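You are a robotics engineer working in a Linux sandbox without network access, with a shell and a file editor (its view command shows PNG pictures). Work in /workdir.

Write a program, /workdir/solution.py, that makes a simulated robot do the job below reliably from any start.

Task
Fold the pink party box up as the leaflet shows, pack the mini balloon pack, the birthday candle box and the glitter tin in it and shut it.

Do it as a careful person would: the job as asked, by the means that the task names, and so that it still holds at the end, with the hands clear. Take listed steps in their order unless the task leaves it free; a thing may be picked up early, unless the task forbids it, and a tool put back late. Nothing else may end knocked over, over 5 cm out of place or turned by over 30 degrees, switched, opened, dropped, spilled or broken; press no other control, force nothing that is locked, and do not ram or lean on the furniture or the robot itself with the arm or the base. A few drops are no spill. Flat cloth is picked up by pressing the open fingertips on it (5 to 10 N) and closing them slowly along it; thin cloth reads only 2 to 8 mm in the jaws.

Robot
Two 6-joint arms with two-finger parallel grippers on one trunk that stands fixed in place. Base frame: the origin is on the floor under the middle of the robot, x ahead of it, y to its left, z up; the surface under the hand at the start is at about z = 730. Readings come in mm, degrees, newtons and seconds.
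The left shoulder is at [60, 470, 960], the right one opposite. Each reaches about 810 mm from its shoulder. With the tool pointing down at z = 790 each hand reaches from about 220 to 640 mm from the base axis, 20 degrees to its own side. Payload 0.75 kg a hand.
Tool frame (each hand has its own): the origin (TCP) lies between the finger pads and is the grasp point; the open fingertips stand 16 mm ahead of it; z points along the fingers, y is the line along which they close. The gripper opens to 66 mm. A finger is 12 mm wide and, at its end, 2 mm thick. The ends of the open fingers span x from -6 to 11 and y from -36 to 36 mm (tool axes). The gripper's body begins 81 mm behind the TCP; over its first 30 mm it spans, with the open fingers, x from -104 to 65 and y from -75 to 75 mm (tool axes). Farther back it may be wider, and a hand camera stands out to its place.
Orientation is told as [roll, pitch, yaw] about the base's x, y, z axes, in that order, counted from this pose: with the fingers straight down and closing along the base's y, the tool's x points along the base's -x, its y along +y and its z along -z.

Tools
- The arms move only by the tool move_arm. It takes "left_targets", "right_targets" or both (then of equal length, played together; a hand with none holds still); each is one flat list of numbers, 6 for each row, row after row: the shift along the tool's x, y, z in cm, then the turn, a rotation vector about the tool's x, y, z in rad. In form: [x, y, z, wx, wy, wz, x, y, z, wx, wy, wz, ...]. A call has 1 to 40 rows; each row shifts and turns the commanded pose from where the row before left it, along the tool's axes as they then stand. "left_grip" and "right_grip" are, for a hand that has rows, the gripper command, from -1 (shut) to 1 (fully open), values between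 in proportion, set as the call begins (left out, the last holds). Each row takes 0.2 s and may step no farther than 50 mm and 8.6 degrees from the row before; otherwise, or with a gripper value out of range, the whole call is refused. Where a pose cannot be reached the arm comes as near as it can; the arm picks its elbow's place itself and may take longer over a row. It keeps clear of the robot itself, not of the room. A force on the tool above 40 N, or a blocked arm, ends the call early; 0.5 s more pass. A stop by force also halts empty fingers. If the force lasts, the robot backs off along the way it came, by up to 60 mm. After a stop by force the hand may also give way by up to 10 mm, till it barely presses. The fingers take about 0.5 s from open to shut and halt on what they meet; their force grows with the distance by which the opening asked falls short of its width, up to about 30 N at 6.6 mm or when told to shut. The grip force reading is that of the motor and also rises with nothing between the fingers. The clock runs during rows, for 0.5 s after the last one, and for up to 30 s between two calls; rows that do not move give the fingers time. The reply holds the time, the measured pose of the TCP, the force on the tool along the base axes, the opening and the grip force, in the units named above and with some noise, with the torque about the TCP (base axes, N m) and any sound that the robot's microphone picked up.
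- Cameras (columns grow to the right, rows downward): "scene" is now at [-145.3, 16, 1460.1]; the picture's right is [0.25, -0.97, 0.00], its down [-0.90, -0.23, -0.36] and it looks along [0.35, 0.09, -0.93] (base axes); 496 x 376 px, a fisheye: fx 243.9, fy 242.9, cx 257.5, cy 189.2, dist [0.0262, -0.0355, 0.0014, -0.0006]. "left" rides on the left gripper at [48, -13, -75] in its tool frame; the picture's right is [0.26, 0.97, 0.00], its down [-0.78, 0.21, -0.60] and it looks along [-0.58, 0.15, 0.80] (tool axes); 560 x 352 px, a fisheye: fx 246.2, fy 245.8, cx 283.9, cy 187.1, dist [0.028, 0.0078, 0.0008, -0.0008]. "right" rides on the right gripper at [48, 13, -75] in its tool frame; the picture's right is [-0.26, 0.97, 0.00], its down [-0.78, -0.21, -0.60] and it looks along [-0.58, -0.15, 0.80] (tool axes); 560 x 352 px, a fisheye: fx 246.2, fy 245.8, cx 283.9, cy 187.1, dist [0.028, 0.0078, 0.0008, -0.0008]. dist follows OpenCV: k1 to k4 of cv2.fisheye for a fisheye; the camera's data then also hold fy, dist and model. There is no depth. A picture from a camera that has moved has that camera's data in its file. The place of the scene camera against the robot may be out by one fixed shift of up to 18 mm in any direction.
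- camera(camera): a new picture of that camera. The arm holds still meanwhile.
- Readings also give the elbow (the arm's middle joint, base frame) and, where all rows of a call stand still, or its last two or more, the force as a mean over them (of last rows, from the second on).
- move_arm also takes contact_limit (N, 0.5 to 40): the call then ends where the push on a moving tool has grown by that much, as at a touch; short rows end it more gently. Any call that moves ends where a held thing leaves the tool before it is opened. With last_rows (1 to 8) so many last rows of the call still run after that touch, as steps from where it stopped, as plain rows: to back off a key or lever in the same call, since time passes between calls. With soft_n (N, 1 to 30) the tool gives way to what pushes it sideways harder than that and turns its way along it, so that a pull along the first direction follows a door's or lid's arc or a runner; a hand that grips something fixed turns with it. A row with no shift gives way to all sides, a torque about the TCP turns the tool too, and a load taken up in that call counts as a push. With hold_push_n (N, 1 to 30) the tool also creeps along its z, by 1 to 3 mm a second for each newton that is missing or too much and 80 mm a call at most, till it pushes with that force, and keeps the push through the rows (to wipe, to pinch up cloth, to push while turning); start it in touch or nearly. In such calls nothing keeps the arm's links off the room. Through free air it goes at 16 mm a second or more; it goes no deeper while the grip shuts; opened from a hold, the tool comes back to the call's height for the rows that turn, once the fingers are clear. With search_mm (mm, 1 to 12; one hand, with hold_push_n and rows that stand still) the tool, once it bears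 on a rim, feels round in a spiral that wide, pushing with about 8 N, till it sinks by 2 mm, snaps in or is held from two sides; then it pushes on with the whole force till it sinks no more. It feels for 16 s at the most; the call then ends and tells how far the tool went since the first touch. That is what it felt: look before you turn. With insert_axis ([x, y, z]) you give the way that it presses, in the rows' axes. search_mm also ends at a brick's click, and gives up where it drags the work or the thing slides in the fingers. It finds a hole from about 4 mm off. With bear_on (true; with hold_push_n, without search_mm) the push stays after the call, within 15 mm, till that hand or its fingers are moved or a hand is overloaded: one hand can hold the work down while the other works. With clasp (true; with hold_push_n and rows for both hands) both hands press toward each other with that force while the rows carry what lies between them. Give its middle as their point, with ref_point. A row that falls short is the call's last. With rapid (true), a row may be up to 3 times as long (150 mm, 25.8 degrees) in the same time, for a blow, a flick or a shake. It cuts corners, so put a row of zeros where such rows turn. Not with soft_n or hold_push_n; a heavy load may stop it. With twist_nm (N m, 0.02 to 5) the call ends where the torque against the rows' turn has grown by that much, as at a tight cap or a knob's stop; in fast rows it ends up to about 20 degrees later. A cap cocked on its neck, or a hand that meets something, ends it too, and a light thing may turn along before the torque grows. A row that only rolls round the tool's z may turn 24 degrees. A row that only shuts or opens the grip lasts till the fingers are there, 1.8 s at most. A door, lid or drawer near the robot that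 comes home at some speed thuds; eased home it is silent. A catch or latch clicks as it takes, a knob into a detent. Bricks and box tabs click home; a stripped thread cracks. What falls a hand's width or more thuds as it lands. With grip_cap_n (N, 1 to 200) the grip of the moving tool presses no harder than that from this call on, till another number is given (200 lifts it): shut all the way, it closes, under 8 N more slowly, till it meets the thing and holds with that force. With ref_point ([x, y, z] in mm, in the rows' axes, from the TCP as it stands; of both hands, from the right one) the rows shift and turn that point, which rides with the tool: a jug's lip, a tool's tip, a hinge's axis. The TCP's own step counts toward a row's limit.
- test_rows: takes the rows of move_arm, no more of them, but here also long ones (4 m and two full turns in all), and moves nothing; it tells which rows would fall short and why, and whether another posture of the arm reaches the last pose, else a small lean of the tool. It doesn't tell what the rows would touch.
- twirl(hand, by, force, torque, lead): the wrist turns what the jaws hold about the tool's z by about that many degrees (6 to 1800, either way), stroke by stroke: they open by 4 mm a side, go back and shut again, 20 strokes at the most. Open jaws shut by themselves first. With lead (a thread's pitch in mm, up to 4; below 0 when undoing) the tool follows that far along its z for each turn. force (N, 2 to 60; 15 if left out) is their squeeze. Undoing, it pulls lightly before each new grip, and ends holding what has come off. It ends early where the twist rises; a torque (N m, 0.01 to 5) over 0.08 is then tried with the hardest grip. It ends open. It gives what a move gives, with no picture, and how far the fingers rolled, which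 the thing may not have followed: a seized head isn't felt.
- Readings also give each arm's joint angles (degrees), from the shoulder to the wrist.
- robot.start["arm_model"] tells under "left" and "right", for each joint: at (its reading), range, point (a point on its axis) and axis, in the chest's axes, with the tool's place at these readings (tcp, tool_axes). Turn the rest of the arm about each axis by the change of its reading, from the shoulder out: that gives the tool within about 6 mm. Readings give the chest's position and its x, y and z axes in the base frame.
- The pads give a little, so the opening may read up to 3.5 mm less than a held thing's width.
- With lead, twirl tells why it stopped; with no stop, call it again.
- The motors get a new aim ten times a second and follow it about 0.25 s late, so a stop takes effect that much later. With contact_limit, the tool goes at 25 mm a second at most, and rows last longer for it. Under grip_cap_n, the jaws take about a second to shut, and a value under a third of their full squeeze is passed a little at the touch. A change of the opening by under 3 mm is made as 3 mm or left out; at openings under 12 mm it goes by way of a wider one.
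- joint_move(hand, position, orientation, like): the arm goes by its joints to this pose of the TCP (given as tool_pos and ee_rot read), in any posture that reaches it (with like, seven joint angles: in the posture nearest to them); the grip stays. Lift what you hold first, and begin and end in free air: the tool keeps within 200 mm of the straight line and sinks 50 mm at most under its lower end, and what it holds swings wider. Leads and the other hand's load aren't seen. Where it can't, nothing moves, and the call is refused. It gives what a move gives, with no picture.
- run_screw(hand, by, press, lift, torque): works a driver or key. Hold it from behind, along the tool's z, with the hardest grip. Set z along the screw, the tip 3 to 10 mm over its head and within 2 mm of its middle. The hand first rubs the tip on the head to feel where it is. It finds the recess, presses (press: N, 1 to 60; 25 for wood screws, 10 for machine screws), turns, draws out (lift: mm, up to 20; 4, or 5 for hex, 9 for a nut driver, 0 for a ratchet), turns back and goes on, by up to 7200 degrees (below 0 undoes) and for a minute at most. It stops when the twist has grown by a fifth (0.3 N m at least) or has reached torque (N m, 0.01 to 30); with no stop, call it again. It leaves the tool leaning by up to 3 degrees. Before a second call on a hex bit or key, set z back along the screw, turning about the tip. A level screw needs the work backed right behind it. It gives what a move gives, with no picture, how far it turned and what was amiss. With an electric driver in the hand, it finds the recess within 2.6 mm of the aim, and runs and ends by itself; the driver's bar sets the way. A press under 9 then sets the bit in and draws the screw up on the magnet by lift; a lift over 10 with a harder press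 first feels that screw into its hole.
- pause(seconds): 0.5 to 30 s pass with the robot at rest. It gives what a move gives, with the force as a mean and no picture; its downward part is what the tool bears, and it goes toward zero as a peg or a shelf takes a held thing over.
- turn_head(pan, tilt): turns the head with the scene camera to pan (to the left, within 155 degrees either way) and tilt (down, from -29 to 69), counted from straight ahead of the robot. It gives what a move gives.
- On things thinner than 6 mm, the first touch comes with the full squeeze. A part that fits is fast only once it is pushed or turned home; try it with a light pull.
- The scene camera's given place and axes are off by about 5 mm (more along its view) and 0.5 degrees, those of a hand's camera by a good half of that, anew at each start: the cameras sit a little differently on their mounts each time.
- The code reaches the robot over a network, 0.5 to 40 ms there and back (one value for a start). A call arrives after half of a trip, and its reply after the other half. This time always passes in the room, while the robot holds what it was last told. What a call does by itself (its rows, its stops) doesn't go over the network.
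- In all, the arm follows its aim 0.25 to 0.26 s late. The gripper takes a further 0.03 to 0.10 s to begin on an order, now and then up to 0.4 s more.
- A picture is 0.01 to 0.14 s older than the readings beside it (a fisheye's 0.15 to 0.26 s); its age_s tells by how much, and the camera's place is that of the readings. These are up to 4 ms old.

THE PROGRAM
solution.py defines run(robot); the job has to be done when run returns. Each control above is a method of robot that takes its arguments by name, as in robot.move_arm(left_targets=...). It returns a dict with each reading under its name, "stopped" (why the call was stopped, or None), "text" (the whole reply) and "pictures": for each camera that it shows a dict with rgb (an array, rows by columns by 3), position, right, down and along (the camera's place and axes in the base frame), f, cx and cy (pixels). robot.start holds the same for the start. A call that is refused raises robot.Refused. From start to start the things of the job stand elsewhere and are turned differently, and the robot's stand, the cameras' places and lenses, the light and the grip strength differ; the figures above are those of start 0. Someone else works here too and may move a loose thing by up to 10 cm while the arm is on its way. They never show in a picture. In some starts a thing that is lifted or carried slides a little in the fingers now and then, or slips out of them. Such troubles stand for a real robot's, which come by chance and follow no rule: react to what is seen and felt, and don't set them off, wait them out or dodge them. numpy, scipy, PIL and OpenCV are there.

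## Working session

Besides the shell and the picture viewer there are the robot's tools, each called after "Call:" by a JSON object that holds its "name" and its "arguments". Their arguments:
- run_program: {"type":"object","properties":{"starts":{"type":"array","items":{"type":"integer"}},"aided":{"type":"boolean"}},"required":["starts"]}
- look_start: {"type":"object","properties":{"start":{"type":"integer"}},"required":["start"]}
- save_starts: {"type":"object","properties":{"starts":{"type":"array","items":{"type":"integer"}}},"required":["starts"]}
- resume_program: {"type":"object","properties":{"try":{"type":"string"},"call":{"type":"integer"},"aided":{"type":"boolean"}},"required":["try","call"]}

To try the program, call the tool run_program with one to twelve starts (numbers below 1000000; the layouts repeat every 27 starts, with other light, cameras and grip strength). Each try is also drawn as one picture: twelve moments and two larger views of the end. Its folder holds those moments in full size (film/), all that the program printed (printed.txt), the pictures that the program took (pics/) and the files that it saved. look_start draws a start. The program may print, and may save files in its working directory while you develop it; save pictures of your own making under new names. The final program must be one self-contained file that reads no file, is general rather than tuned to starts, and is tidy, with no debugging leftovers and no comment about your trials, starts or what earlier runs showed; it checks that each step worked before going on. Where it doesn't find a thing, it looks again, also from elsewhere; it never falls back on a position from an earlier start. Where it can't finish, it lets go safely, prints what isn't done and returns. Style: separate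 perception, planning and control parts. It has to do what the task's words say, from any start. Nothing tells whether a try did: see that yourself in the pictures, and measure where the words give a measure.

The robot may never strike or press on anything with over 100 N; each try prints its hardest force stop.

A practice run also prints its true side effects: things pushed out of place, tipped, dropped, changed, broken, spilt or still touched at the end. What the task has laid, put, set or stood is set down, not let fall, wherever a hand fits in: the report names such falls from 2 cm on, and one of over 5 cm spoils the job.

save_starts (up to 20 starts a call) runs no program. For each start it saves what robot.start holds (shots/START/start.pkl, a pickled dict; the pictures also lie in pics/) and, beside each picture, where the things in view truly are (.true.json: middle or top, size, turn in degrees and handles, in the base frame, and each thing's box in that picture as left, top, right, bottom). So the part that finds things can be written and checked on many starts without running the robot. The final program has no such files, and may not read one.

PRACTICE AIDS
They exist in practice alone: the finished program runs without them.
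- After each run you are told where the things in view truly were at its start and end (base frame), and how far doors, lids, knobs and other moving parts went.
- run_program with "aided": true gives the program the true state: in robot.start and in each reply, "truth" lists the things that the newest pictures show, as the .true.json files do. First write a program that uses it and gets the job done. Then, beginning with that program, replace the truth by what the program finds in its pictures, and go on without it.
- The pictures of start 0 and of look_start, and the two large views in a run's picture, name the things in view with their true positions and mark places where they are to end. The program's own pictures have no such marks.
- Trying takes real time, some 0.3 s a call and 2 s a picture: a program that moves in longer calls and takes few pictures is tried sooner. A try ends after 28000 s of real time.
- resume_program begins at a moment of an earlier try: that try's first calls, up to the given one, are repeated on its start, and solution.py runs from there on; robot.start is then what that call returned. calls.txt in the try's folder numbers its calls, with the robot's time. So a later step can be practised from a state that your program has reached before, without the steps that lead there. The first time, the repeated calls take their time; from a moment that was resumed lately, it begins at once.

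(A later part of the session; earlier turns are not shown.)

Call:
{"name": "run_program", "arguments": {"starts": [54,57,60,61,62,64,69,72], "aided": true}}

```text
start 54: the program ran to its end; ended at 685 s after 423 calls; force stops 0; side effects: partybox balloons was dropped, not set down; mini balloon pack was let fall 8 cm into its place; picture: runs/087_start54/film.png
truly, at the start (base frame, mm): pink party box middle [308.0, 209.0, 731.0], turned -98.0 degrees; mini balloon pack middle [395.0, -74.0, 747.0], turned -16.0 degrees; pink party box inside top [312.0, 209.0, 733.0], turned -98.0 degrees; birthday candle box middle [337.0, -234.0, 747.0], turned -23.0 degrees; glitter tin middle [366.0, -154.0, 747.0], turned -20.0 degrees; goods board middle [366.0, -154.0, 734.0], turned -20.0 degrees; pink party box right outer wall middle [293.0, 99.0, 731.0], turned to -0.0 degrees (shut 90.0, open 0.0); pink party box right back ear middle [371.0, 97.0, 731.0], turned to 0.0 degrees (shut 90.0, open 0.0); pink party box back wall middle [387.0, 198.0, 731.0], turned to -0.0 degrees (shut 90.0, open 0.0); pink party box right wall top middle [289.0, 69.0, 731.0], turned to -0.0 degrees (shut 90.0, open 0.0); pink party box right front ear middle [217.0, 118.0, 731.0], turned to -0.0 degrees (shut 90.0, open 0.0); pink party box front wall middle [230.0, 220.0, 731.0], turned to 0.0 degrees (shut 90.0, open 0.0); pink party box right inner wall middle [285.0, 39.0, 731.0], turned to -0.0 degrees (shut 90.0, open 0.0); pink party box right lid wing middle [451.0, 97.0, 731.0], turned to 0.0 degrees (shut 90.0, open 0.0); pink party box lid middle [463.0, 188.0, 731.0], turned to -0.0 degrees (shut 90.0, open 0.0); pink party box left outer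 wall middle [323.0, 319.0, 731.0], turned to -0.0 degrees (shut 90.0, open 0.0)
truly, at the end (base frame, mm): pink party box middle [343.0, 131.0, 731.0], turned -29.0 degrees; mini balloon pack middle [342.0, 138.0, 741.0], turned -36.0 degrees; pink party box inside top [345.0, 135.0, 733.0], turned -29.0 degrees; birthday candle box middle [338.0, 131.0, 757.0], turned 143.0 degrees; glitter tin middle [339.0, 136.0, 773.0], turned -131.0 degrees; pink party box tuck flap middle [369.0, 178.0, 910.0], turned to 0.1 degrees (shut 90.0, open 0.0); pink party box left lid wing middle [289.0, 222.0, 837.0], turned to 0.3 degrees (shut 90.0, open 0.0); goods board middle [366.0, -154.0, 734.0], turned -20.0 degrees; pink party box lid middle [369.0, 177.0, 836.0], turned to 0.0 degrees (shut 90.0, open 0.0); pink party box left wall top middle [273.0, 171.0, 787.0], turned to 84.8 degrees (shut 90.0, open 0.0); pink party box left back ear middle [288.0, 196.0, 758.0], turned to 89.4 degrees (shut 90.0, open 0.0); pink party box right wall top middle [413.0, 92.0, 787.0], turned to 81.7 degrees (shut 90.0, open 0.0); pink party box right front ear middle [398.0, 66.0, 758.0], turned to 89.4 degrees (shut 90.0, open 0.0); pink party box front wall middle [318.0, 86.0, 759.0], turned to 89.3 degrees (shut 90.0, open 0.0); pink party box right lid wing middle [449.0, 132.0, 837.0], turned to 0.0 degrees (shut 90.0, open 0.0); pink party box back wall middle [369.0, 176.0, 759.0], turned to 89.3 degrees (shut 90.0, open 0.0)
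truly, parts that move: pink party box right outer wall turns from 90 (shut) to 0 (open) degrees: -0 at the start, -5.7 to 90.5 on the way, 89.5 at the end; pink party box right back ear turns from 90 (shut) to 0 (open) degrees: 0 at the start, -0.7 to 139.1 on the way, 89.4 at the end; pink party box back wall turns from 90 (shut) to 0 (open) degrees: -0 at the start, -0.2 to 135 on the way, 89.3 at the end; pink party box right wall top turns from 90 (shut) to 0 (open) degrees: -0 at the start, -2.1 to 99.4 on the way, 81.7 at the end; pink party box right front ear turns from 90 (shut) to 0 (open) degrees: -0 at the start, -6.1 to 136.5 on the way, 89.4 at the end; pink party box front wall turns from 90 (shut) to 0 (open) degrees: 0 at the start, 0 to 139 on the way, 89.3 at the end; pink party box right inner wall turns from 90 (shut) to 0 (open) degrees: -0 at the start, -3.2 to 107.4 on the way, 97.5 at the end; pink party box right lid wing turns from 90 (shut) to 0 (open) degrees: 0 at the start, -0.8 to 0.6 on the way, 0 at the end
Trouble in packing the goods: the glitter tin is not in the hand
Trouble in packing the goods: the right arm does not reach [342. 125. 768.]
Trouble in packing the goods: the glitter tin is not in the hand
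Not done: packing the goods, folding the lid's flaps, shutting the lid.

start 57: the program ran to its end; ended at 787 s after 497 calls; force stops 0; side effects: none; picture: runs/087_start57/film.png
truly, at the start (base frame, mm): pink party box middle [349.0, 233.0, 731.0], turned -81.0 degrees; mini balloon pack middle [282.0, -198.0, 747.0], turned 126.0 degrees; pink party box inside top [353.0, 234.0, 733.0], turned -81.0 degrees; birthday candle box middle [427.0, -109.0, 747.0], turned 119.0 degrees; glitter tin middle [355.0, -154.0, 747.0], turned 122.0 degrees; goods board middle [355.0, -154.0, 734.0], turned 122.0 degrees; pink party box front wall middle [271.0, 221.0, 731.0], turned to 0.0 degrees (shut 90.0, open 0.0); pink party box back wall middle [427.0, 246.0, 731.0], turned to -0.0 degrees (shut 90.0, open 0.0); pink party box left outer wall middle [331.0, 343.0, 731.0], turned to -0.0 degrees (shut 90.0, open 0.0); pink party box right outer wall middle [366.0, 124.0, 731.0], turned to -0.0 degrees (shut 90.0, open 0.0); pink party box left front ear middle [256.0, 322.0, 731.0], turned to -0.0 degrees (shut 90.0, open 0.0); pink party box left back ear middle [409.0, 347.0, 731.0], turned to 0.0 degrees (shut 90.0, open 0.0); pink party box right front ear middle [288.0, 120.0, 731.0], turned to -0.0 degrees (shut 90.0, open 0.0); pink party box right back ear middle [442.0, 145.0, 731.0], turned to 0.0 degrees (shut 90.0, open 0.0); pink party box left wall top middle [326.0, 373.0, 731.0], turned to -0.0 degrees (shut 90.0, open 0.0); pink party box right wall top middle [371.0, 93.0, 731.0], turned to -0.0 degrees (shut 90.0, open 0.0)
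truly, at the end (base frame, mm): pink party box inside top [331.0, 103.0, 733.0], turned -91.0 degrees; goods board middle [355.0, -154.0, 734.0], turned 122.0 degrees; pink party box right wall top middle [326.0, 22.0, 787.0], turned to 82.6 degrees (shut 90.0, open 0.0); pink party box right outer wall middle [326.0, 19.0, 759.0], turned to 89.5 degrees (shut 90.0, open 0.0); pink party box right lid wing middle [326.0, 32.0, 765.0], turned to 94.1 degrees (shut 90.0, open 0.0); pink party box right inner wall middle [326.0, 26.0, 761.0], turned to 96.6 degrees (shut 90.0, open 0.0); pink party box right front ear middle [296.0, 23.0, 758.0], turned to 89.4 degrees (shut 90.0, open 0.0); pink party box left wall top middle [328.0, 183.0, 787.0], turned to 84.4 degrees (shut 90.0, open 0.0); pink party box left outer wall middle [328.0, 186.0, 759.0], turned to 89.5 degrees (shut 90.0, open 0.0); pink party box lid middle [327.0, 103.0, 785.0], turned to 90.7 degrees (shut 90.0, open 0.0); pink party box left inner wall middle [327.0, 179.0, 760.0], turned to 94.8 degrees (shut 90.0, open 0.0); pink party box left front ear middle [298.0, 183.0, 758.0], turned to 89.4 degrees (shut 90.0, open 0.0); pink party box back wall middle [378.0, 102.0, 759.0], turned to 91.3 degrees (shut 90.0, open 0.0); pink party box tuck flap middle [278.0, 103.0, 759.0], turned to 88.8 degrees (shut 90.0, open 0.0); pink party box front wall middle [275.0, 103.0, 759.0], turned to 89.1 degrees (shut 90.0, open 0.0); box leaflet middle [659.0, 565.0, 863.0], turned -99.0 degrees
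truly, parts that move: pink party box front wall turns from 90 (shut) to 0 (open) degrees: 0 at the start, 0 to 138 on the way, 89.1 at the end; pink party box back wall turns from 90 (shut) to 0 (open) degrees: -0 at the start, -0.2 to 134.7 on the way, 91.3 at the end; pink party box left outer wall turns from 90 (shut) to 0 (open) degrees: -0 at the start, -0.1 to 90.5 on the way, 89.5 at the end; pink party box right outer wall turns from 90 (shut) to 0 (open) degrees: -0 at the start, -6 to 90.5 on the way, 89.5 at the end; pink party box left front ear turns from 90 (shut) to 0 (open) degrees: -0 at the start, -4.4 to 141.1 on the way, 89.4 at the end; pink party box left back ear turns from 90 (shut) to 0 (open) degrees: 0 at the start, -0.7 to 142.2 on the way, 89.4 at the end; pink party box right front ear turns from 90 (shut) to 0 (open) degrees: -0 at the start, -4.4 to 137.3 on the way, 89.4 at the end; pink party box right back ear turns from 90 (shut) to 0 (open) degrees: 0 at the start, -0.5 to 138.8 on the way, 89.4 at the end
The box is folded, packed and shut.

start 60: the program ran to its end; ended at 799 s after 487 calls; force stops 0; side effects: none; picture: runs/087_start60/film.png
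truly, at the start (base frame, mm): pink party box middle [409.0, 228.0, 731.0], turned -74.0 degrees; mini balloon pack middle [515.0, -153.0, 747.0], turned -86.0 degrees; pink party box inside top [413.0, 229.0, 733.0], turned -74.0 degrees; birthday candle box middle [345.0, -153.0, 747.0], turned -93.0 degrees; glitter tin middle [430.0, -153.0, 747.0], turned -90.0 degrees; goods board middle [430.0, -153.0, 734.0], turned -90.0 degrees; pink party box right inner wall middle [456.0, 62.0, 731.0], turned to -0.0 degrees (shut 90.0, open 0.0); pink party box right front ear middle [362.0, 108.0, 731.0], turned to -0.0 degrees (shut 90.0, open 0.0); pink party box front wall middle [333.0, 206.0, 731.0], turned to 0.0 degrees (shut 90.0, open 0.0); pink party box right wall top middle [447.0, 91.0, 731.0], turned to -0.0 degrees (shut 90.0, open 0.0); pink party box right outer wall middle [439.0, 121.0, 731.0], turned to -0.0 degrees (shut 90.0, open 0.0); pink party box left front ear middle [306.0, 305.0, 731.0], turned to -0.0 degrees (shut 90.0, open 0.0); pink party box left outer wall middle [379.0, 334.0, 731.0], turned to -0.0 degrees (shut 90.0, open 0.0); pink party box back wall middle [485.0, 249.0, 731.0], turned to -0.0 degrees (shut 90.0, open 0.0); pink party box right back ear middle [511.0, 150.0, 731.0], turned to 0.0 degrees (shut 90.0, open 0.0); pink party box left wall top middle [370.0, 364.0, 731.0], turned to -0.0 degrees (shut 90.0, open 0.0)
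truly, at the end (base frame, mm): pink party box inside top [323.0, 110.0, 733.0], turned -89.0 degrees; pink party box right wall top middle [321.0, 30.0, 787.0], turned to 82.0 degrees (shut 90.0, open 0.0); goods board middle [430.0, -153.0, 734.0], turned -90.0 degrees; pink party box right outer wall middle [321.0, 26.0, 759.0], turned to 89.5 degrees (shut 90.0, open 0.0); pink party box right lid wing middle [320.0, 38.0, 767.0], turned to 90.9 degrees (shut 90.0, open 0.0); pink party box right inner wall middle [321.0, 33.0, 761.0], turned to 97.2 degrees (shut 90.0, open 0.0); pink party box right front ear middle [291.0, 29.0, 758.0], turned to 89.4 degrees (shut 90.0, open 0.0); pink party box left wall top middle [318.0, 190.0, 787.0], turned to 84.0 degrees (shut 90.0, open 0.0); pink party box left outer wall middle [318.0, 193.0, 759.0], turned to 89.5 degrees (shut 90.0, open 0.0); pink party box left inner wall middle [318.0, 186.0, 761.0], turned to 95.2 degrees (shut 90.0, open 0.0); pink party box lid middle [320.0, 110.0, 787.0], turned to 88.0 degrees (shut 90.0, open 0.0); pink party box tuck flap middle [270.0, 109.0, 764.0], turned to 91.5 degrees (shut 90.0, open 0.0); pink party box back wall middle [370.0, 111.0, 759.0], turned to 91.3 degrees (shut 90.0, open 0.0); pink party box front wall middle [267.0, 109.0, 759.0], turned to 89.1 degrees (shut 90.0, open 0.0)
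truly, parts that move: pink party box right inner wall turns from 90 (shut) to 0 (open) degrees: -0 at the start, -3.3 to 109.9 on the way, 97.2 at the end; pink party box right front ear turns from 90 (shut) to 0 (open) degrees: -0 at the start, -5.5 to 136.6 on the way, 89.4 at the end; pink party box front wall turns from 90 (shut) to 0 (open) degrees: 0 at the start, 0 to 138.7 on the way, 89.1 at the end; pink party box right wall top turns from 90 (shut) to 0 (open) degrees: -0 at the start, -2.1 to 99.3 on the way, 82 at the end; pink party box right outer wall turns from 90 (shut) to 0 (open) degrees: -0 at the start, -5.5 to 90.5 on the way, 89.5 at the end; pink party box left front ear turns from 90 (shut) to 0 (open) degrees: -0 at the start, -5.5 to 140.6 on the way, 89.4 at the end; pink party box left outer wall turns from 90 (shut) to 0 (open) degrees: -0 at the start, -0.1 to 90.5 on the way, 89.5 at the end; pink party box back wall turns from 90 (shut) to 0 (open) degrees: -0 at the start, -0.2 to 135.3 on the way, 91.3 at the end
The box is folded, packed and shut.

start 61: the program ran to its end; ended at 879 s after 530 calls; force stops 0; side effects: none; picture: runs/087_start61/film.png
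truly, at the start (base frame, mm): pink party box middle [351.0, 246.0, 731.0], turned -106.0 degrees; mini balloon pack middle [405.0, -82.0, 747.0], turned -24.0 degrees; pink party box inside top [355.0, 245.0, 733.0], turned -106.0 degrees; birthday candle box middle [326.0, -233.0, 747.0], turned -31.0 degrees; glitter tin middle [366.0, -158.0, 747.0], turned -28.0 degrees; pink party box back wall middle [427.0, 224.0, 731.0], turned to -0.0 degrees (shut 90.0, open 0.0); pink party box lid middle [501.0, 202.0, 731.0], turned to -0.0 degrees (shut 90.0, open 0.0); pink party box right back ear middle [397.0, 126.0, 731.0], turned to 0.0 degrees (shut 90.0, open 0.0); pink party box left back ear middle [454.0, 323.0, 731.0], turned to 0.0 degrees (shut 90.0, open 0.0); pink party box right lid wing middle [476.0, 114.0, 731.0], turned to 0.0 degrees (shut 90.0, open 0.0); pink party box right outer wall middle [320.0, 140.0, 731.0], turned to -0.0 degrees (shut 90.0, open 0.0); pink party box left lid wing middle [527.0, 291.0, 731.0], turned to 0.0 degrees (shut 90.0, open 0.0); pink party box left outer wall middle [382.0, 353.0, 731.0], turned to -0.0 degrees (shut 90.0, open 0.0); pink party box front wall middle [275.0, 268.0, 731.0], turned to 0.0 degrees (shut 90.0, open 0.0); pink party box right wall top middle [311.0, 110.0, 731.0], turned to -0.0 degrees (shut 90.0, open 0.0); pink party box tuck flap middle [572.0, 182.0, 731.0], turned to -0.0 degrees (shut 90.0, open 0.0)
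truly, at the end (base frame, mm): pink party box inside top [326.0, 106.0, 733.0], turned -89.0 degrees; goods board middle [366.0, -158.0, 734.0], turned -28.0 degrees; pink party box right wall top middle [324.0, 26.0, 787.0], turned to 81.8 degrees (shut 90.0, open 0.0); pink party box right outer wall middle [324.0, 23.0, 759.0], turned to 89.5 degrees (shut 90.0, open 0.0); pink party box right inner wall middle [324.0, 30.0, 761.0], turned to 97.4 degrees (shut 90.0, open 0.0); pink party box right lid wing middle [324.0, 36.0, 765.0], turned to 96.0 degrees (shut 90.0, open 0.0); pink party box right front ear middle [294.0, 25.0, 758.0], turned to 89.4 degrees (shut 90.0, open 0.0); pink party box left wall top middle [320.0, 186.0, 787.0], turned to 83.8 degrees (shut 90.0, open 0.0); pink party box left outer wall middle [320.0, 190.0, 759.0], turned to 89.5 degrees (shut 90.0, open 0.0); pink party box left inner wall middle [320.0, 183.0, 761.0], turned to 95.4 degrees (shut 90.0, open 0.0); pink party box lid middle [322.0, 106.0, 784.0], turned to 91.3 degrees (shut 90.0, open 0.0); pink party box left front ear middle [291.0, 186.0, 758.0], turned to 89.4 degrees (shut 90.0, open 0.0); pink party box back wall middle [373.0, 107.0, 759.0], turned to 91.2 degrees (shut 90.0, open 0.0); pink party box tuck flap middle [273.0, 105.0, 758.0], turned to 88.2 degrees (shut 90.0, open 0.0); pink party box front wall middle [270.0, 105.0, 759.0], turned to 89.2 degrees (shut 90.0, open 0.0); box leaflet middle [659.0, 543.0, 863.0], turned -97.0 degrees
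truly, parts that move: pink party box back wall turns from 90 (shut) to 0 (open) degrees: -0 at the start, -0.1 to 135.9 on the way, 91.2 at the end; pink party box lid turns from 90 (shut) to 0 (open) degrees: -0 at the start, -1.5 to 91.3 on the way, 91.3 at the end; pink party box right back ear turns from 90 (shut) to 0 (open) degrees: 0 at the start, -1.4 to 139 on the way, 89.5 at the end; pink party box left back ear turns from 90 (shut) to 0 (open) degrees: 0 at the start, -1.4 to 140.9 on the way, 89.4 at the end; pink party box right lid wing turns from 90 (shut) to 0 (open) degrees: 0 at the start, -1.7 to 161.5 on the way, 96 at the end; pink party box right outer wall turns from 90 (shut) to 0 (open) degrees: -0 at the start, -6.1 to 90.5 on the way, 89.5 at the end; pink party box left lid wing turns from 90 (shut) to 0 (open) degrees: 0 at the start, -0.8 to 163.1 on the way, 97 at the end; pink party box left outer wall turns from 90 (shut) to 0 (open) degrees: -0 at the start, -0.2 to 90.5 on the way, 89.5 at the end
Trouble in packing the goods: the right arm does not reach [342. 127. 739.]
Trouble in packing the goods: the glitter tin is not in the hand
The box is folded, packed and shut.

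start 62: the program ran to its end; ended at 806 s after 487 calls; force stops 0; side effects: none; picture: runs/087_start62/film.png
truly, at the start (base frame, mm): pink party box middle [341.0, 203.0, 731.0], turned -115.0 degrees; mini balloon pack middle [507.0, -204.0, 747.0], turned -102.0 degrees; pink party box inside top [344.0, 201.0, 733.0], turned -115.0 degrees; birthday candle box middle [344.0, -156.0, 747.0], turned -109.0 degrees; glitter tin middle [425.0, -180.0, 747.0], turned -106.0 degrees; pink party box right outer wall middle [294.0, 102.0, 731.0], turned to -0.0 degrees (shut 90.0, open 0.0); pink party box right back ear middle [368.0, 77.0, 731.0], turned to 0.0 degrees (shut 90.0, open 0.0); pink party box right wall top middle [281.0, 74.0, 731.0], turned to -0.0 degrees (shut 90.0, open 0.0); pink party box back wall middle [412.0, 169.0, 731.0], turned to -0.0 degrees (shut 90.0, open 0.0); pink party box right front ear middle [227.0, 143.0, 731.0], turned to -0.0 degrees (shut 90.0, open 0.0); pink party box right inner wall middle [268.0, 47.0, 731.0], turned to -0.0 degrees (shut 90.0, open 0.0); goods board middle [425.0, -180.0, 734.0], turned -106.0 degrees; pink party box front wall middle [269.0, 236.0, 731.0], turned to 0.0 degrees (shut 90.0, open 0.0); pink party box right lid wing middle [444.0, 53.0, 731.0], turned to 0.0 degrees (shut 90.0, open 0.0); pink party box lid middle [482.0, 137.0, 731.0], turned to -0.0 degrees (shut 90.0, open 0.0); pink party box left back ear middle [454.0, 263.0, 731.0], turned to 0.0 degrees (shut 90.0, open 0.0)
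truly, at the end (base frame, mm): pink party box inside top [328.0, 108.0, 733.0], turned -88.0 degrees; pink party box right wall top middle [326.0, 27.0, 787.0], turned to 83.5 degrees (shut 90.0, open 0.0); goods board middle [425.0, -180.0, 734.0], turned -106.0 degrees; pink party box right outer wall middle [326.0, 24.0, 759.0], turned to 89.5 degrees (shut 90.0, open 0.0); pink party box right inner wall middle [326.0, 31.0, 761.0], turned to 95.7 degrees (shut 90.0, open 0.0); pink party box right lid wing middle [327.0, 37.0, 764.0], turned to 93.5 degrees (shut 90.0, open 0.0); pink party box right front ear middle [297.0, 27.0, 758.0], turned to 89.4 degrees (shut 90.0, open 0.0); pink party box left wall top middle [321.0, 188.0, 787.0], turned to 84.0 degrees (shut 90.0, open 0.0); pink party box left outer wall middle [321.0, 191.0, 759.0], turned to 89.5 degrees (shut 90.0, open 0.0); pink party box left inner wall middle [321.0, 184.0, 761.0], turned to 95.2 degrees (shut 90.0, open 0.0); pink party box lid middle [324.0, 108.0, 784.0], turned to 91.3 degrees (shut 90.0, open 0.0); pink party box left front ear middle [291.0, 187.0, 758.0], turned to 89.4 degrees (shut 90.0, open 0.0); pink party box back wall middle [374.0, 109.0, 759.0], turned to 91.3 degrees (shut 90.0, open 0.0); pink party box tuck flap middle [275.0, 106.0, 758.0], turned to 88.2 degrees (shut 90.0, open 0.0); pink party box front wall middle [272.0, 106.0, 759.0], turned to 89.2 degrees (shut 90.0, open 0.0)
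truly, parts that move: pink party box right outer wall turns from 90 (shut) to 0 (open) degrees: -0 at the start, -6.3 to 90.5 on the way, 89.5 at the end; pink party box right back ear turns from 90 (shut) to 0 (open) degrees: 0 at the start, -0.6 to 138.5 on the way, 89.6 at the end; pink party box right wall top turns from 90 (shut) to 0 (open) degrees: -0 at the start, -1.4 to 99.5 on the way, 83.5 at the end; pink party box back wall turns from 90 (shut) to 0 (open) degrees: -0 at the start, -0.2 to 134.9 on the way, 91.3 at the end; pink party box right front ear turns from 90 (shut) to 0 (open) degrees: -0 at the start, -4.6 to 137 on the way, 89.4 at the end; pink party box right inner wall turns from 90 (shut) to 0 (open) degrees: -0 at the start, -3.6 to 109.7 on the way, 95.7 at the end; pink party box front wall turns from 90 (shut) to 0 (open) degrees: 0 at the start, 0 to 138.1 on the way, 89.2 at the end; pink party box right lid wing turns from 90 (shut) to 0 (open) degrees: 0 at the start, -0.7 to 157.7 on the way, 93.5 at the end
The box is folded, packed and shut.

start 64: the program ran to its end; ended at 849 s after 516 calls; force stops 0; side effects: partybox balloons was dropped, not set down; mini balloon pack was let fall 5 cm into its place; picture: runs/087_start64/film.png
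truly, at the start (base frame, mm): pink party box middle [378.0, 238.0, 731.0], turned -80.0 degrees; mini balloon pack middle [513.0, -169.0, 747.0], turned -72.0 degrees; pink party box inside top [382.0, 239.0, 733.0], turned -80.0 degrees; birthday candle box middle [348.0, -210.0, 747.0], turned -79.0 degrees; glitter tin middle [431.0, -189.0, 747.0], turned -76.0 degrees; goods board middle [431.0, -189.0, 734.0], turned -76.0 degrees; pink party box front wall middle [301.0, 224.0, 731.0], turned to 0.0 degrees (shut 90.0, open 0.0); pink party box right outer wall middle [398.0, 129.0, 731.0], turned to -0.0 degrees (shut 90.0, open 0.0); pink party box right front ear middle [320.0, 124.0, 731.0], turned to -0.0 degrees (shut 90.0, open 0.0); pink party box back wall middle [456.0, 252.0, 731.0], turned to -0.0 degrees (shut 90.0, open 0.0); pink party box right wall top middle [403.0, 98.0, 731.0], turned to -0.0 degrees (shut 90.0, open 0.0); pink party box right back ear middle [473.0, 151.0, 731.0], turned to 0.0 degrees (shut 90.0, open 0.0); pink party box left outer wall middle [358.0, 347.0, 731.0], turned to -0.0 degrees (shut 90.0, open 0.0); pink party box left front ear middle [284.0, 325.0, 731.0], turned to -0.0 degrees (shut 90.0, open 0.0); pink party box right inner wall middle [409.0, 69.0, 731.0], turned to -0.0 degrees (shut 90.0, open 0.0); pink party box left back ear middle [436.0, 353.0, 731.0], turned to 0.0 degrees (shut 90.0, open 0.0)
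truly, at the end (base frame, mm): pink party box inside top [324.0, 106.0, 733.0], turned -88.0 degrees; pink party box right wall top middle [322.0, 26.0, 787.0], turned to 82.5 degrees (shut 90.0, open 0.0); goods board middle [431.0, -189.0, 734.0], turned -76.0 degrees; pink party box right outer wall middle [322.0, 22.0, 759.0], turned to 89.5 degrees (shut 90.0, open 0.0); pink party box right inner wall middle [322.0, 29.0, 761.0], turned to 96.7 degrees (shut 90.0, open 0.0); pink party box right lid wing middle [323.0, 35.0, 764.0], turned to 94.3 degrees (shut 90.0, open 0.0); pink party box right front ear middle [293.0, 25.0, 758.0], turned to 89.4 degrees (shut 90.0, open 0.0); pink party box left wall top middle [317.0, 186.0, 787.0], turned to 84.4 degrees (shut 90.0, open 0.0); pink party box left outer wall middle [317.0, 189.0, 759.0], turned to 89.5 degrees (shut 90.0, open 0.0); pink party box lid middle [320.0, 106.0, 784.0], turned to 91.5 degrees (shut 90.0, open 0.0); pink party box left inner wall middle [317.0, 182.0, 760.0], turned to 94.8 degrees (shut 90.0, open 0.0); pink party box left front ear middle [288.0, 185.0, 758.0], turned to 89.4 degrees (shut 90.0, open 0.0); pink party box back wall middle [371.0, 107.0, 759.0], turned to 91.1 degrees (shut 90.0, open 0.0); pink party box front wall middle [268.0, 104.0, 759.0], turned to 89.3 degrees (shut 90.0, open 0.0); pink party box tuck flap middle [271.0, 104.0, 758.0], turned to 88.0 degrees (shut 90.0, open 0.0)
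truly, parts that move: pink party box front wall turns from 90 (shut) to 0 (open) degrees: 0 at the start, 0 to 138.3 on the way, 89.3 at the end; pink party box right outer wall turns from 90 (shut) to 0 (open) degrees: -0 at the start, -6.6 to 90.5 on the way, 89.5 at the end; pink party box right front ear turns from 90 (shut) to 0 (open) degrees: -0 at the start, -4.9 to 135.8 on the way, 89.4 at the end; pink party box back wall turns from 90 (shut) to 0 (open) degrees: -0 at the start, -0.3 to 134.8 on the way, 91.1 at the end; pink party box right wall top turns from 90 (shut) to 0 (open) degrees: -0 at the start, -1.3 to 99.4 on the way, 82.5 at the end; pink party box right back ear turns from 90 (shut) to 0 (open) degrees: 0 at the start, -0.5 to 138.7 on the way, 89.4 at the end; pink party box left outer wall turns from 90 (shut) to 0 (open) degrees: -0 at the start, -0.2 to 90.5 on the way, 89.5 at the end; pink party box left front ear turns from 90 (shut) to 0 (open) degrees: -0 at the start, -4.9 to 139.5 on the way, 89.4 at the end
Trouble in packing the goods: the right arm does not reach [342. 124. 739.]
The box is folded, packed and shut.

start 69: the program ran to its end; ended at 798 s after 501 calls; force stops 0; side effects: none; picture: runs/087_start69/film.png
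truly, at the start (base frame, mm): pink party box middle [342.0, 213.0, 731.0], turned -75.0 degrees; mini balloon pack middle [525.0, -195.0, 747.0], turned -121.0 degrees; pink party box inside top [346.0, 215.0, 733.0], turned -75.0 degrees; birthday candle box middle [387.0, -97.0, 747.0], turned -128.0 degrees; glitter tin middle [456.0, -146.0, 747.0], turned -125.0 degrees; pink party box back wall middle [418.0, 234.0, 731.0], turned to -0.0 degrees (shut 90.0, open 0.0); pink party box left back ear middle [390.0, 332.0, 731.0], turned to 0.0 degrees (shut 90.0, open 0.0); pink party box lid middle [493.0, 254.0, 731.0], turned to -0.0 degrees (shut 90.0, open 0.0); pink party box left outer wall middle [313.0, 321.0, 731.0], turned to -0.0 degrees (shut 90.0, open 0.0); pink party box right back ear middle [443.0, 135.0, 731.0], turned to 0.0 degrees (shut 90.0, open 0.0); pink party box left lid wing middle [470.0, 343.0, 731.0], turned to 0.0 degrees (shut 90.0, open 0.0); pink party box left wall top middle [305.0, 350.0, 731.0], turned to -0.0 degrees (shut 90.0, open 0.0); pink party box front wall middle [266.0, 193.0, 731.0], turned to 0.0 degrees (shut 90.0, open 0.0); pink party box right outer wall middle [371.0, 106.0, 731.0], turned to -0.0 degrees (shut 90.0, open 0.0); goods board middle [456.0, -146.0, 734.0], turned -125.0 degrees; pink party box right lid wing middle [517.0, 166.0, 731.0], turned to 0.0 degrees (shut 90.0, open 0.0)
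truly, at the end (base frame, mm): pink party box inside top [326.0, 104.0, 733.0], turned -90.0 degrees; pink party box right wall top middle [322.0, 24.0, 787.0], turned to 82.2 degrees (shut 90.0, open 0.0); goods board middle [456.0, -146.0, 734.0], turned -125.0 degrees; pink party box right outer wall middle [322.0, 21.0, 759.0], turned to 89.5 degrees (shut 90.0, open 0.0); pink party box right inner wall middle [322.0, 28.0, 761.0], turned to 97.0 degrees (shut 90.0, open 0.0); pink party box right lid wing middle [323.0, 34.0, 764.0], turned to 95.5 degrees (shut 90.0, open 0.0); pink party box right front ear middle [293.0, 24.0, 758.0], turned to 89.4 degrees (shut 90.0, open 0.0); pink party box left wall top middle [321.0, 185.0, 787.0], turned to 85.4 degrees (shut 90.0, open 0.0); pink party box left outer wall middle [321.0, 188.0, 759.0], turned to 89.5 degrees (shut 90.0, open 0.0); pink party box left inner wall middle [321.0, 181.0, 760.0], turned to 93.8 degrees (shut 90.0, open 0.0); pink party box left front ear middle [292.0, 184.0, 758.0], turned to 89.4 degrees (shut 90.0, open 0.0); pink party box lid middle [322.0, 104.0, 784.0], turned to 91.5 degrees (shut 90.0, open 0.0); pink party box back wall middle [373.0, 105.0, 759.0], turned to 91.1 degrees (shut 90.0, open 0.0); pink party box front wall middle [270.0, 104.0, 759.0], turned to 89.3 degrees (shut 90.0, open 0.0); pink party box tuck flap middle [273.0, 104.0, 758.0], turned to 88.0 degrees (shut 90.0, open 0.0)
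truly, parts that move: pink party box back wall turns from 90 (shut) to 0 (open) degrees: -0 at the start, -0.1 to 135.7 on the way, 91.1 at the end; pink party box left back ear turns from 90 (shut) to 0 (open) degrees: 0 at the start, -1.5 to 140.4 on the way, 89.4 at the end; pink party box lid turns from 90 (shut) to 0 (open) degrees: -0 at the start, -1.1 to 91.5 on the way, 91.5 at the end; pink party box left outer wall turns from 90 (shut) to 0 (open) degrees: -0 at the start, -0.2 to 90.5 on the way, 89.5 at the end; pink party box right back ear turns from 90 (shut) to 0 (open) degrees: 0 at the start, -1.4 to 137.7 on the way, 89.4 at the end; pink party box left lid wing turns from 90 (shut) to 0 (open) degrees: 0 at the start, -4.9 to 164.8 on the way, 97.9 at the end; pink party box left wall top turns from 90 (shut) to 0 (open) degrees: -0 at the start, -0 to 99.7 on the way, 85.4 at the end; pink party box front wall turns from 90 (shut) to 0 (open) degrees: 0 at the start, 0 to 138.4 on the way, 89.3 at the end
The box is folded, packed and shut.

start 72: the program ran to its end; ended at 822 s after 503 calls; force stops 0; side effects: none; picture: runs/087_start72/film.png
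truly, at the start (base frame, mm): pink party box middle [416.0, 221.0, 731.0], turned -68.0 degrees; mini balloon pack middle [519.0, -100.0, 747.0], turned -83.0 degrees; pink party box inside top [420.0, 223.0, 733.0], turned -68.0 degrees; birthday candle box middle [350.0, -110.0, 747.0], turned -90.0 degrees; glitter tin middle [434.0, -105.0, 747.0], turned -87.0 degrees; pink party box front wall middle [343.0, 191.0, 731.0], turned to 0.0 degrees (shut 90.0, open 0.0); goods board middle [434.0, -105.0, 734.0], turned -87.0 degrees; pink party box left front ear middle [305.0, 286.0, 731.0], turned to -0.0 degrees (shut 90.0, open 0.0); pink party box right front ear middle [383.0, 97.0, 731.0], turned to -0.0 degrees (shut 90.0, open 0.0); pink party box left outer wall middle [374.0, 324.0, 731.0], turned to -0.0 degrees (shut 90.0, open 0.0); pink party box right outer wall middle [458.0, 119.0, 731.0], turned to -0.0 degrees (shut 90.0, open 0.0); pink party box back wall middle [489.0, 252.0, 731.0], turned to -0.0 degrees (shut 90.0, open 0.0); pink party box left wall top middle [362.0, 353.0, 731.0], turned to -0.0 degrees (shut 90.0, open 0.0); pink party box right wall top middle [470.0, 90.0, 731.0], turned to -0.0 degrees (shut 90.0, open 0.0); pink party box left back ear middle [449.0, 346.0, 731.0], turned to 0.0 degrees (shut 90.0, open 0.0); pink party box left inner wall middle [351.0, 380.0, 731.0], turned to -0.0 degrees (shut 90.0, open 0.0)
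truly, at the end (base frame, mm): pink party box inside top [317.0, 106.0, 733.0], turned -90.0 degrees; pink party box right wall top middle [313.0, 26.0, 787.0], turned to 82.2 degrees (shut 90.0, open 0.0); goods board middle [434.0, -105.0, 734.0], turned -87.0 degrees; pink party box right outer wall middle [313.0, 23.0, 759.0], turned to 89.5 degrees (shut 90.0, open 0.0); pink party box right inner wall middle [313.0, 30.0, 761.0], turned to 97.0 degrees (shut 90.0, open 0.0); pink party box right lid wing middle [314.0, 36.0, 765.0], turned to 96.5 degrees (shut 90.0, open 0.0); pink party box right front ear middle [284.0, 26.0, 758.0], turned to 89.4 degrees (shut 90.0, open 0.0); pink party box left wall top middle [313.0, 186.0, 787.0], turned to 84.5 degrees (shut 90.0, open 0.0); pink party box left outer wall middle [313.0, 190.0, 759.0], turned to 89.5 degrees (shut 90.0, open 0.0); pink party box left inner wall middle [313.0, 183.0, 760.0], turned to 94.7 degrees (shut 90.0, open 0.0); pink party box lid middle [313.0, 106.0, 784.0], turned to 91.2 degrees (shut 90.0, open 0.0); pink party box left front ear middle [283.0, 186.0, 758.0], turned to 89.4 degrees (shut 90.0, open 0.0); pink party box back wall middle [364.0, 106.0, 759.0], turned to 91.3 degrees (shut 90.0, open 0.0); pink party box tuck flap middle [264.0, 106.0, 758.0], turned to 88.3 degrees (shut 90.0, open 0.0); pink party box front wall middle [261.0, 106.0, 759.0], turned to 89.2 degrees (shut 90.0, open 0.0)
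truly, parts that move: pink party box front wall turns from 90 (shut) to 0 (open) degrees: 0 at the start, 0 to 138 on the way, 89.2 at the end; pink party box left front ear turns from 90 (shut) to 0 (open) degrees: -0 at the start, -4.5 to 139.8 on the way, 89.4 at the end; pink party box right front ear turns from 90 (shut) to 0 (open) degrees: -0 at the start, -4.5 to 137.1 on the way, 89.4 at the end; pink party box left outer wall turns from 90 (shut) to 0 (open) degrees: -0 at the start, -0.1 to 90.5 on the way, 89.5 at the end; pink party box right outer wall turns from 90 (shut) to 0 (open) degrees: -0 at the start, -5.9 to 90.5 on the way, 89.5 at the end; pink party box back wall turns from 90 (shut) to 0 (open) degrees: -0 at the start, -0.1 to 135.5 on the way, 91.3 at the end; pink party box left wall top turns from 90 (shut) to 0 (open) degrees: -0 at the start, -0 to 99.9 on the way, 84.5 at the end; pink party box right wall top turns from 90 (shut) to 0 (open) degrees: -0 at the start, -2 to 99.5 on the way, 82.2 at the end
Trouble in folding the lid's flaps: the right lid wing stands at only 80 degrees
The box is folded, packed and shut.
```

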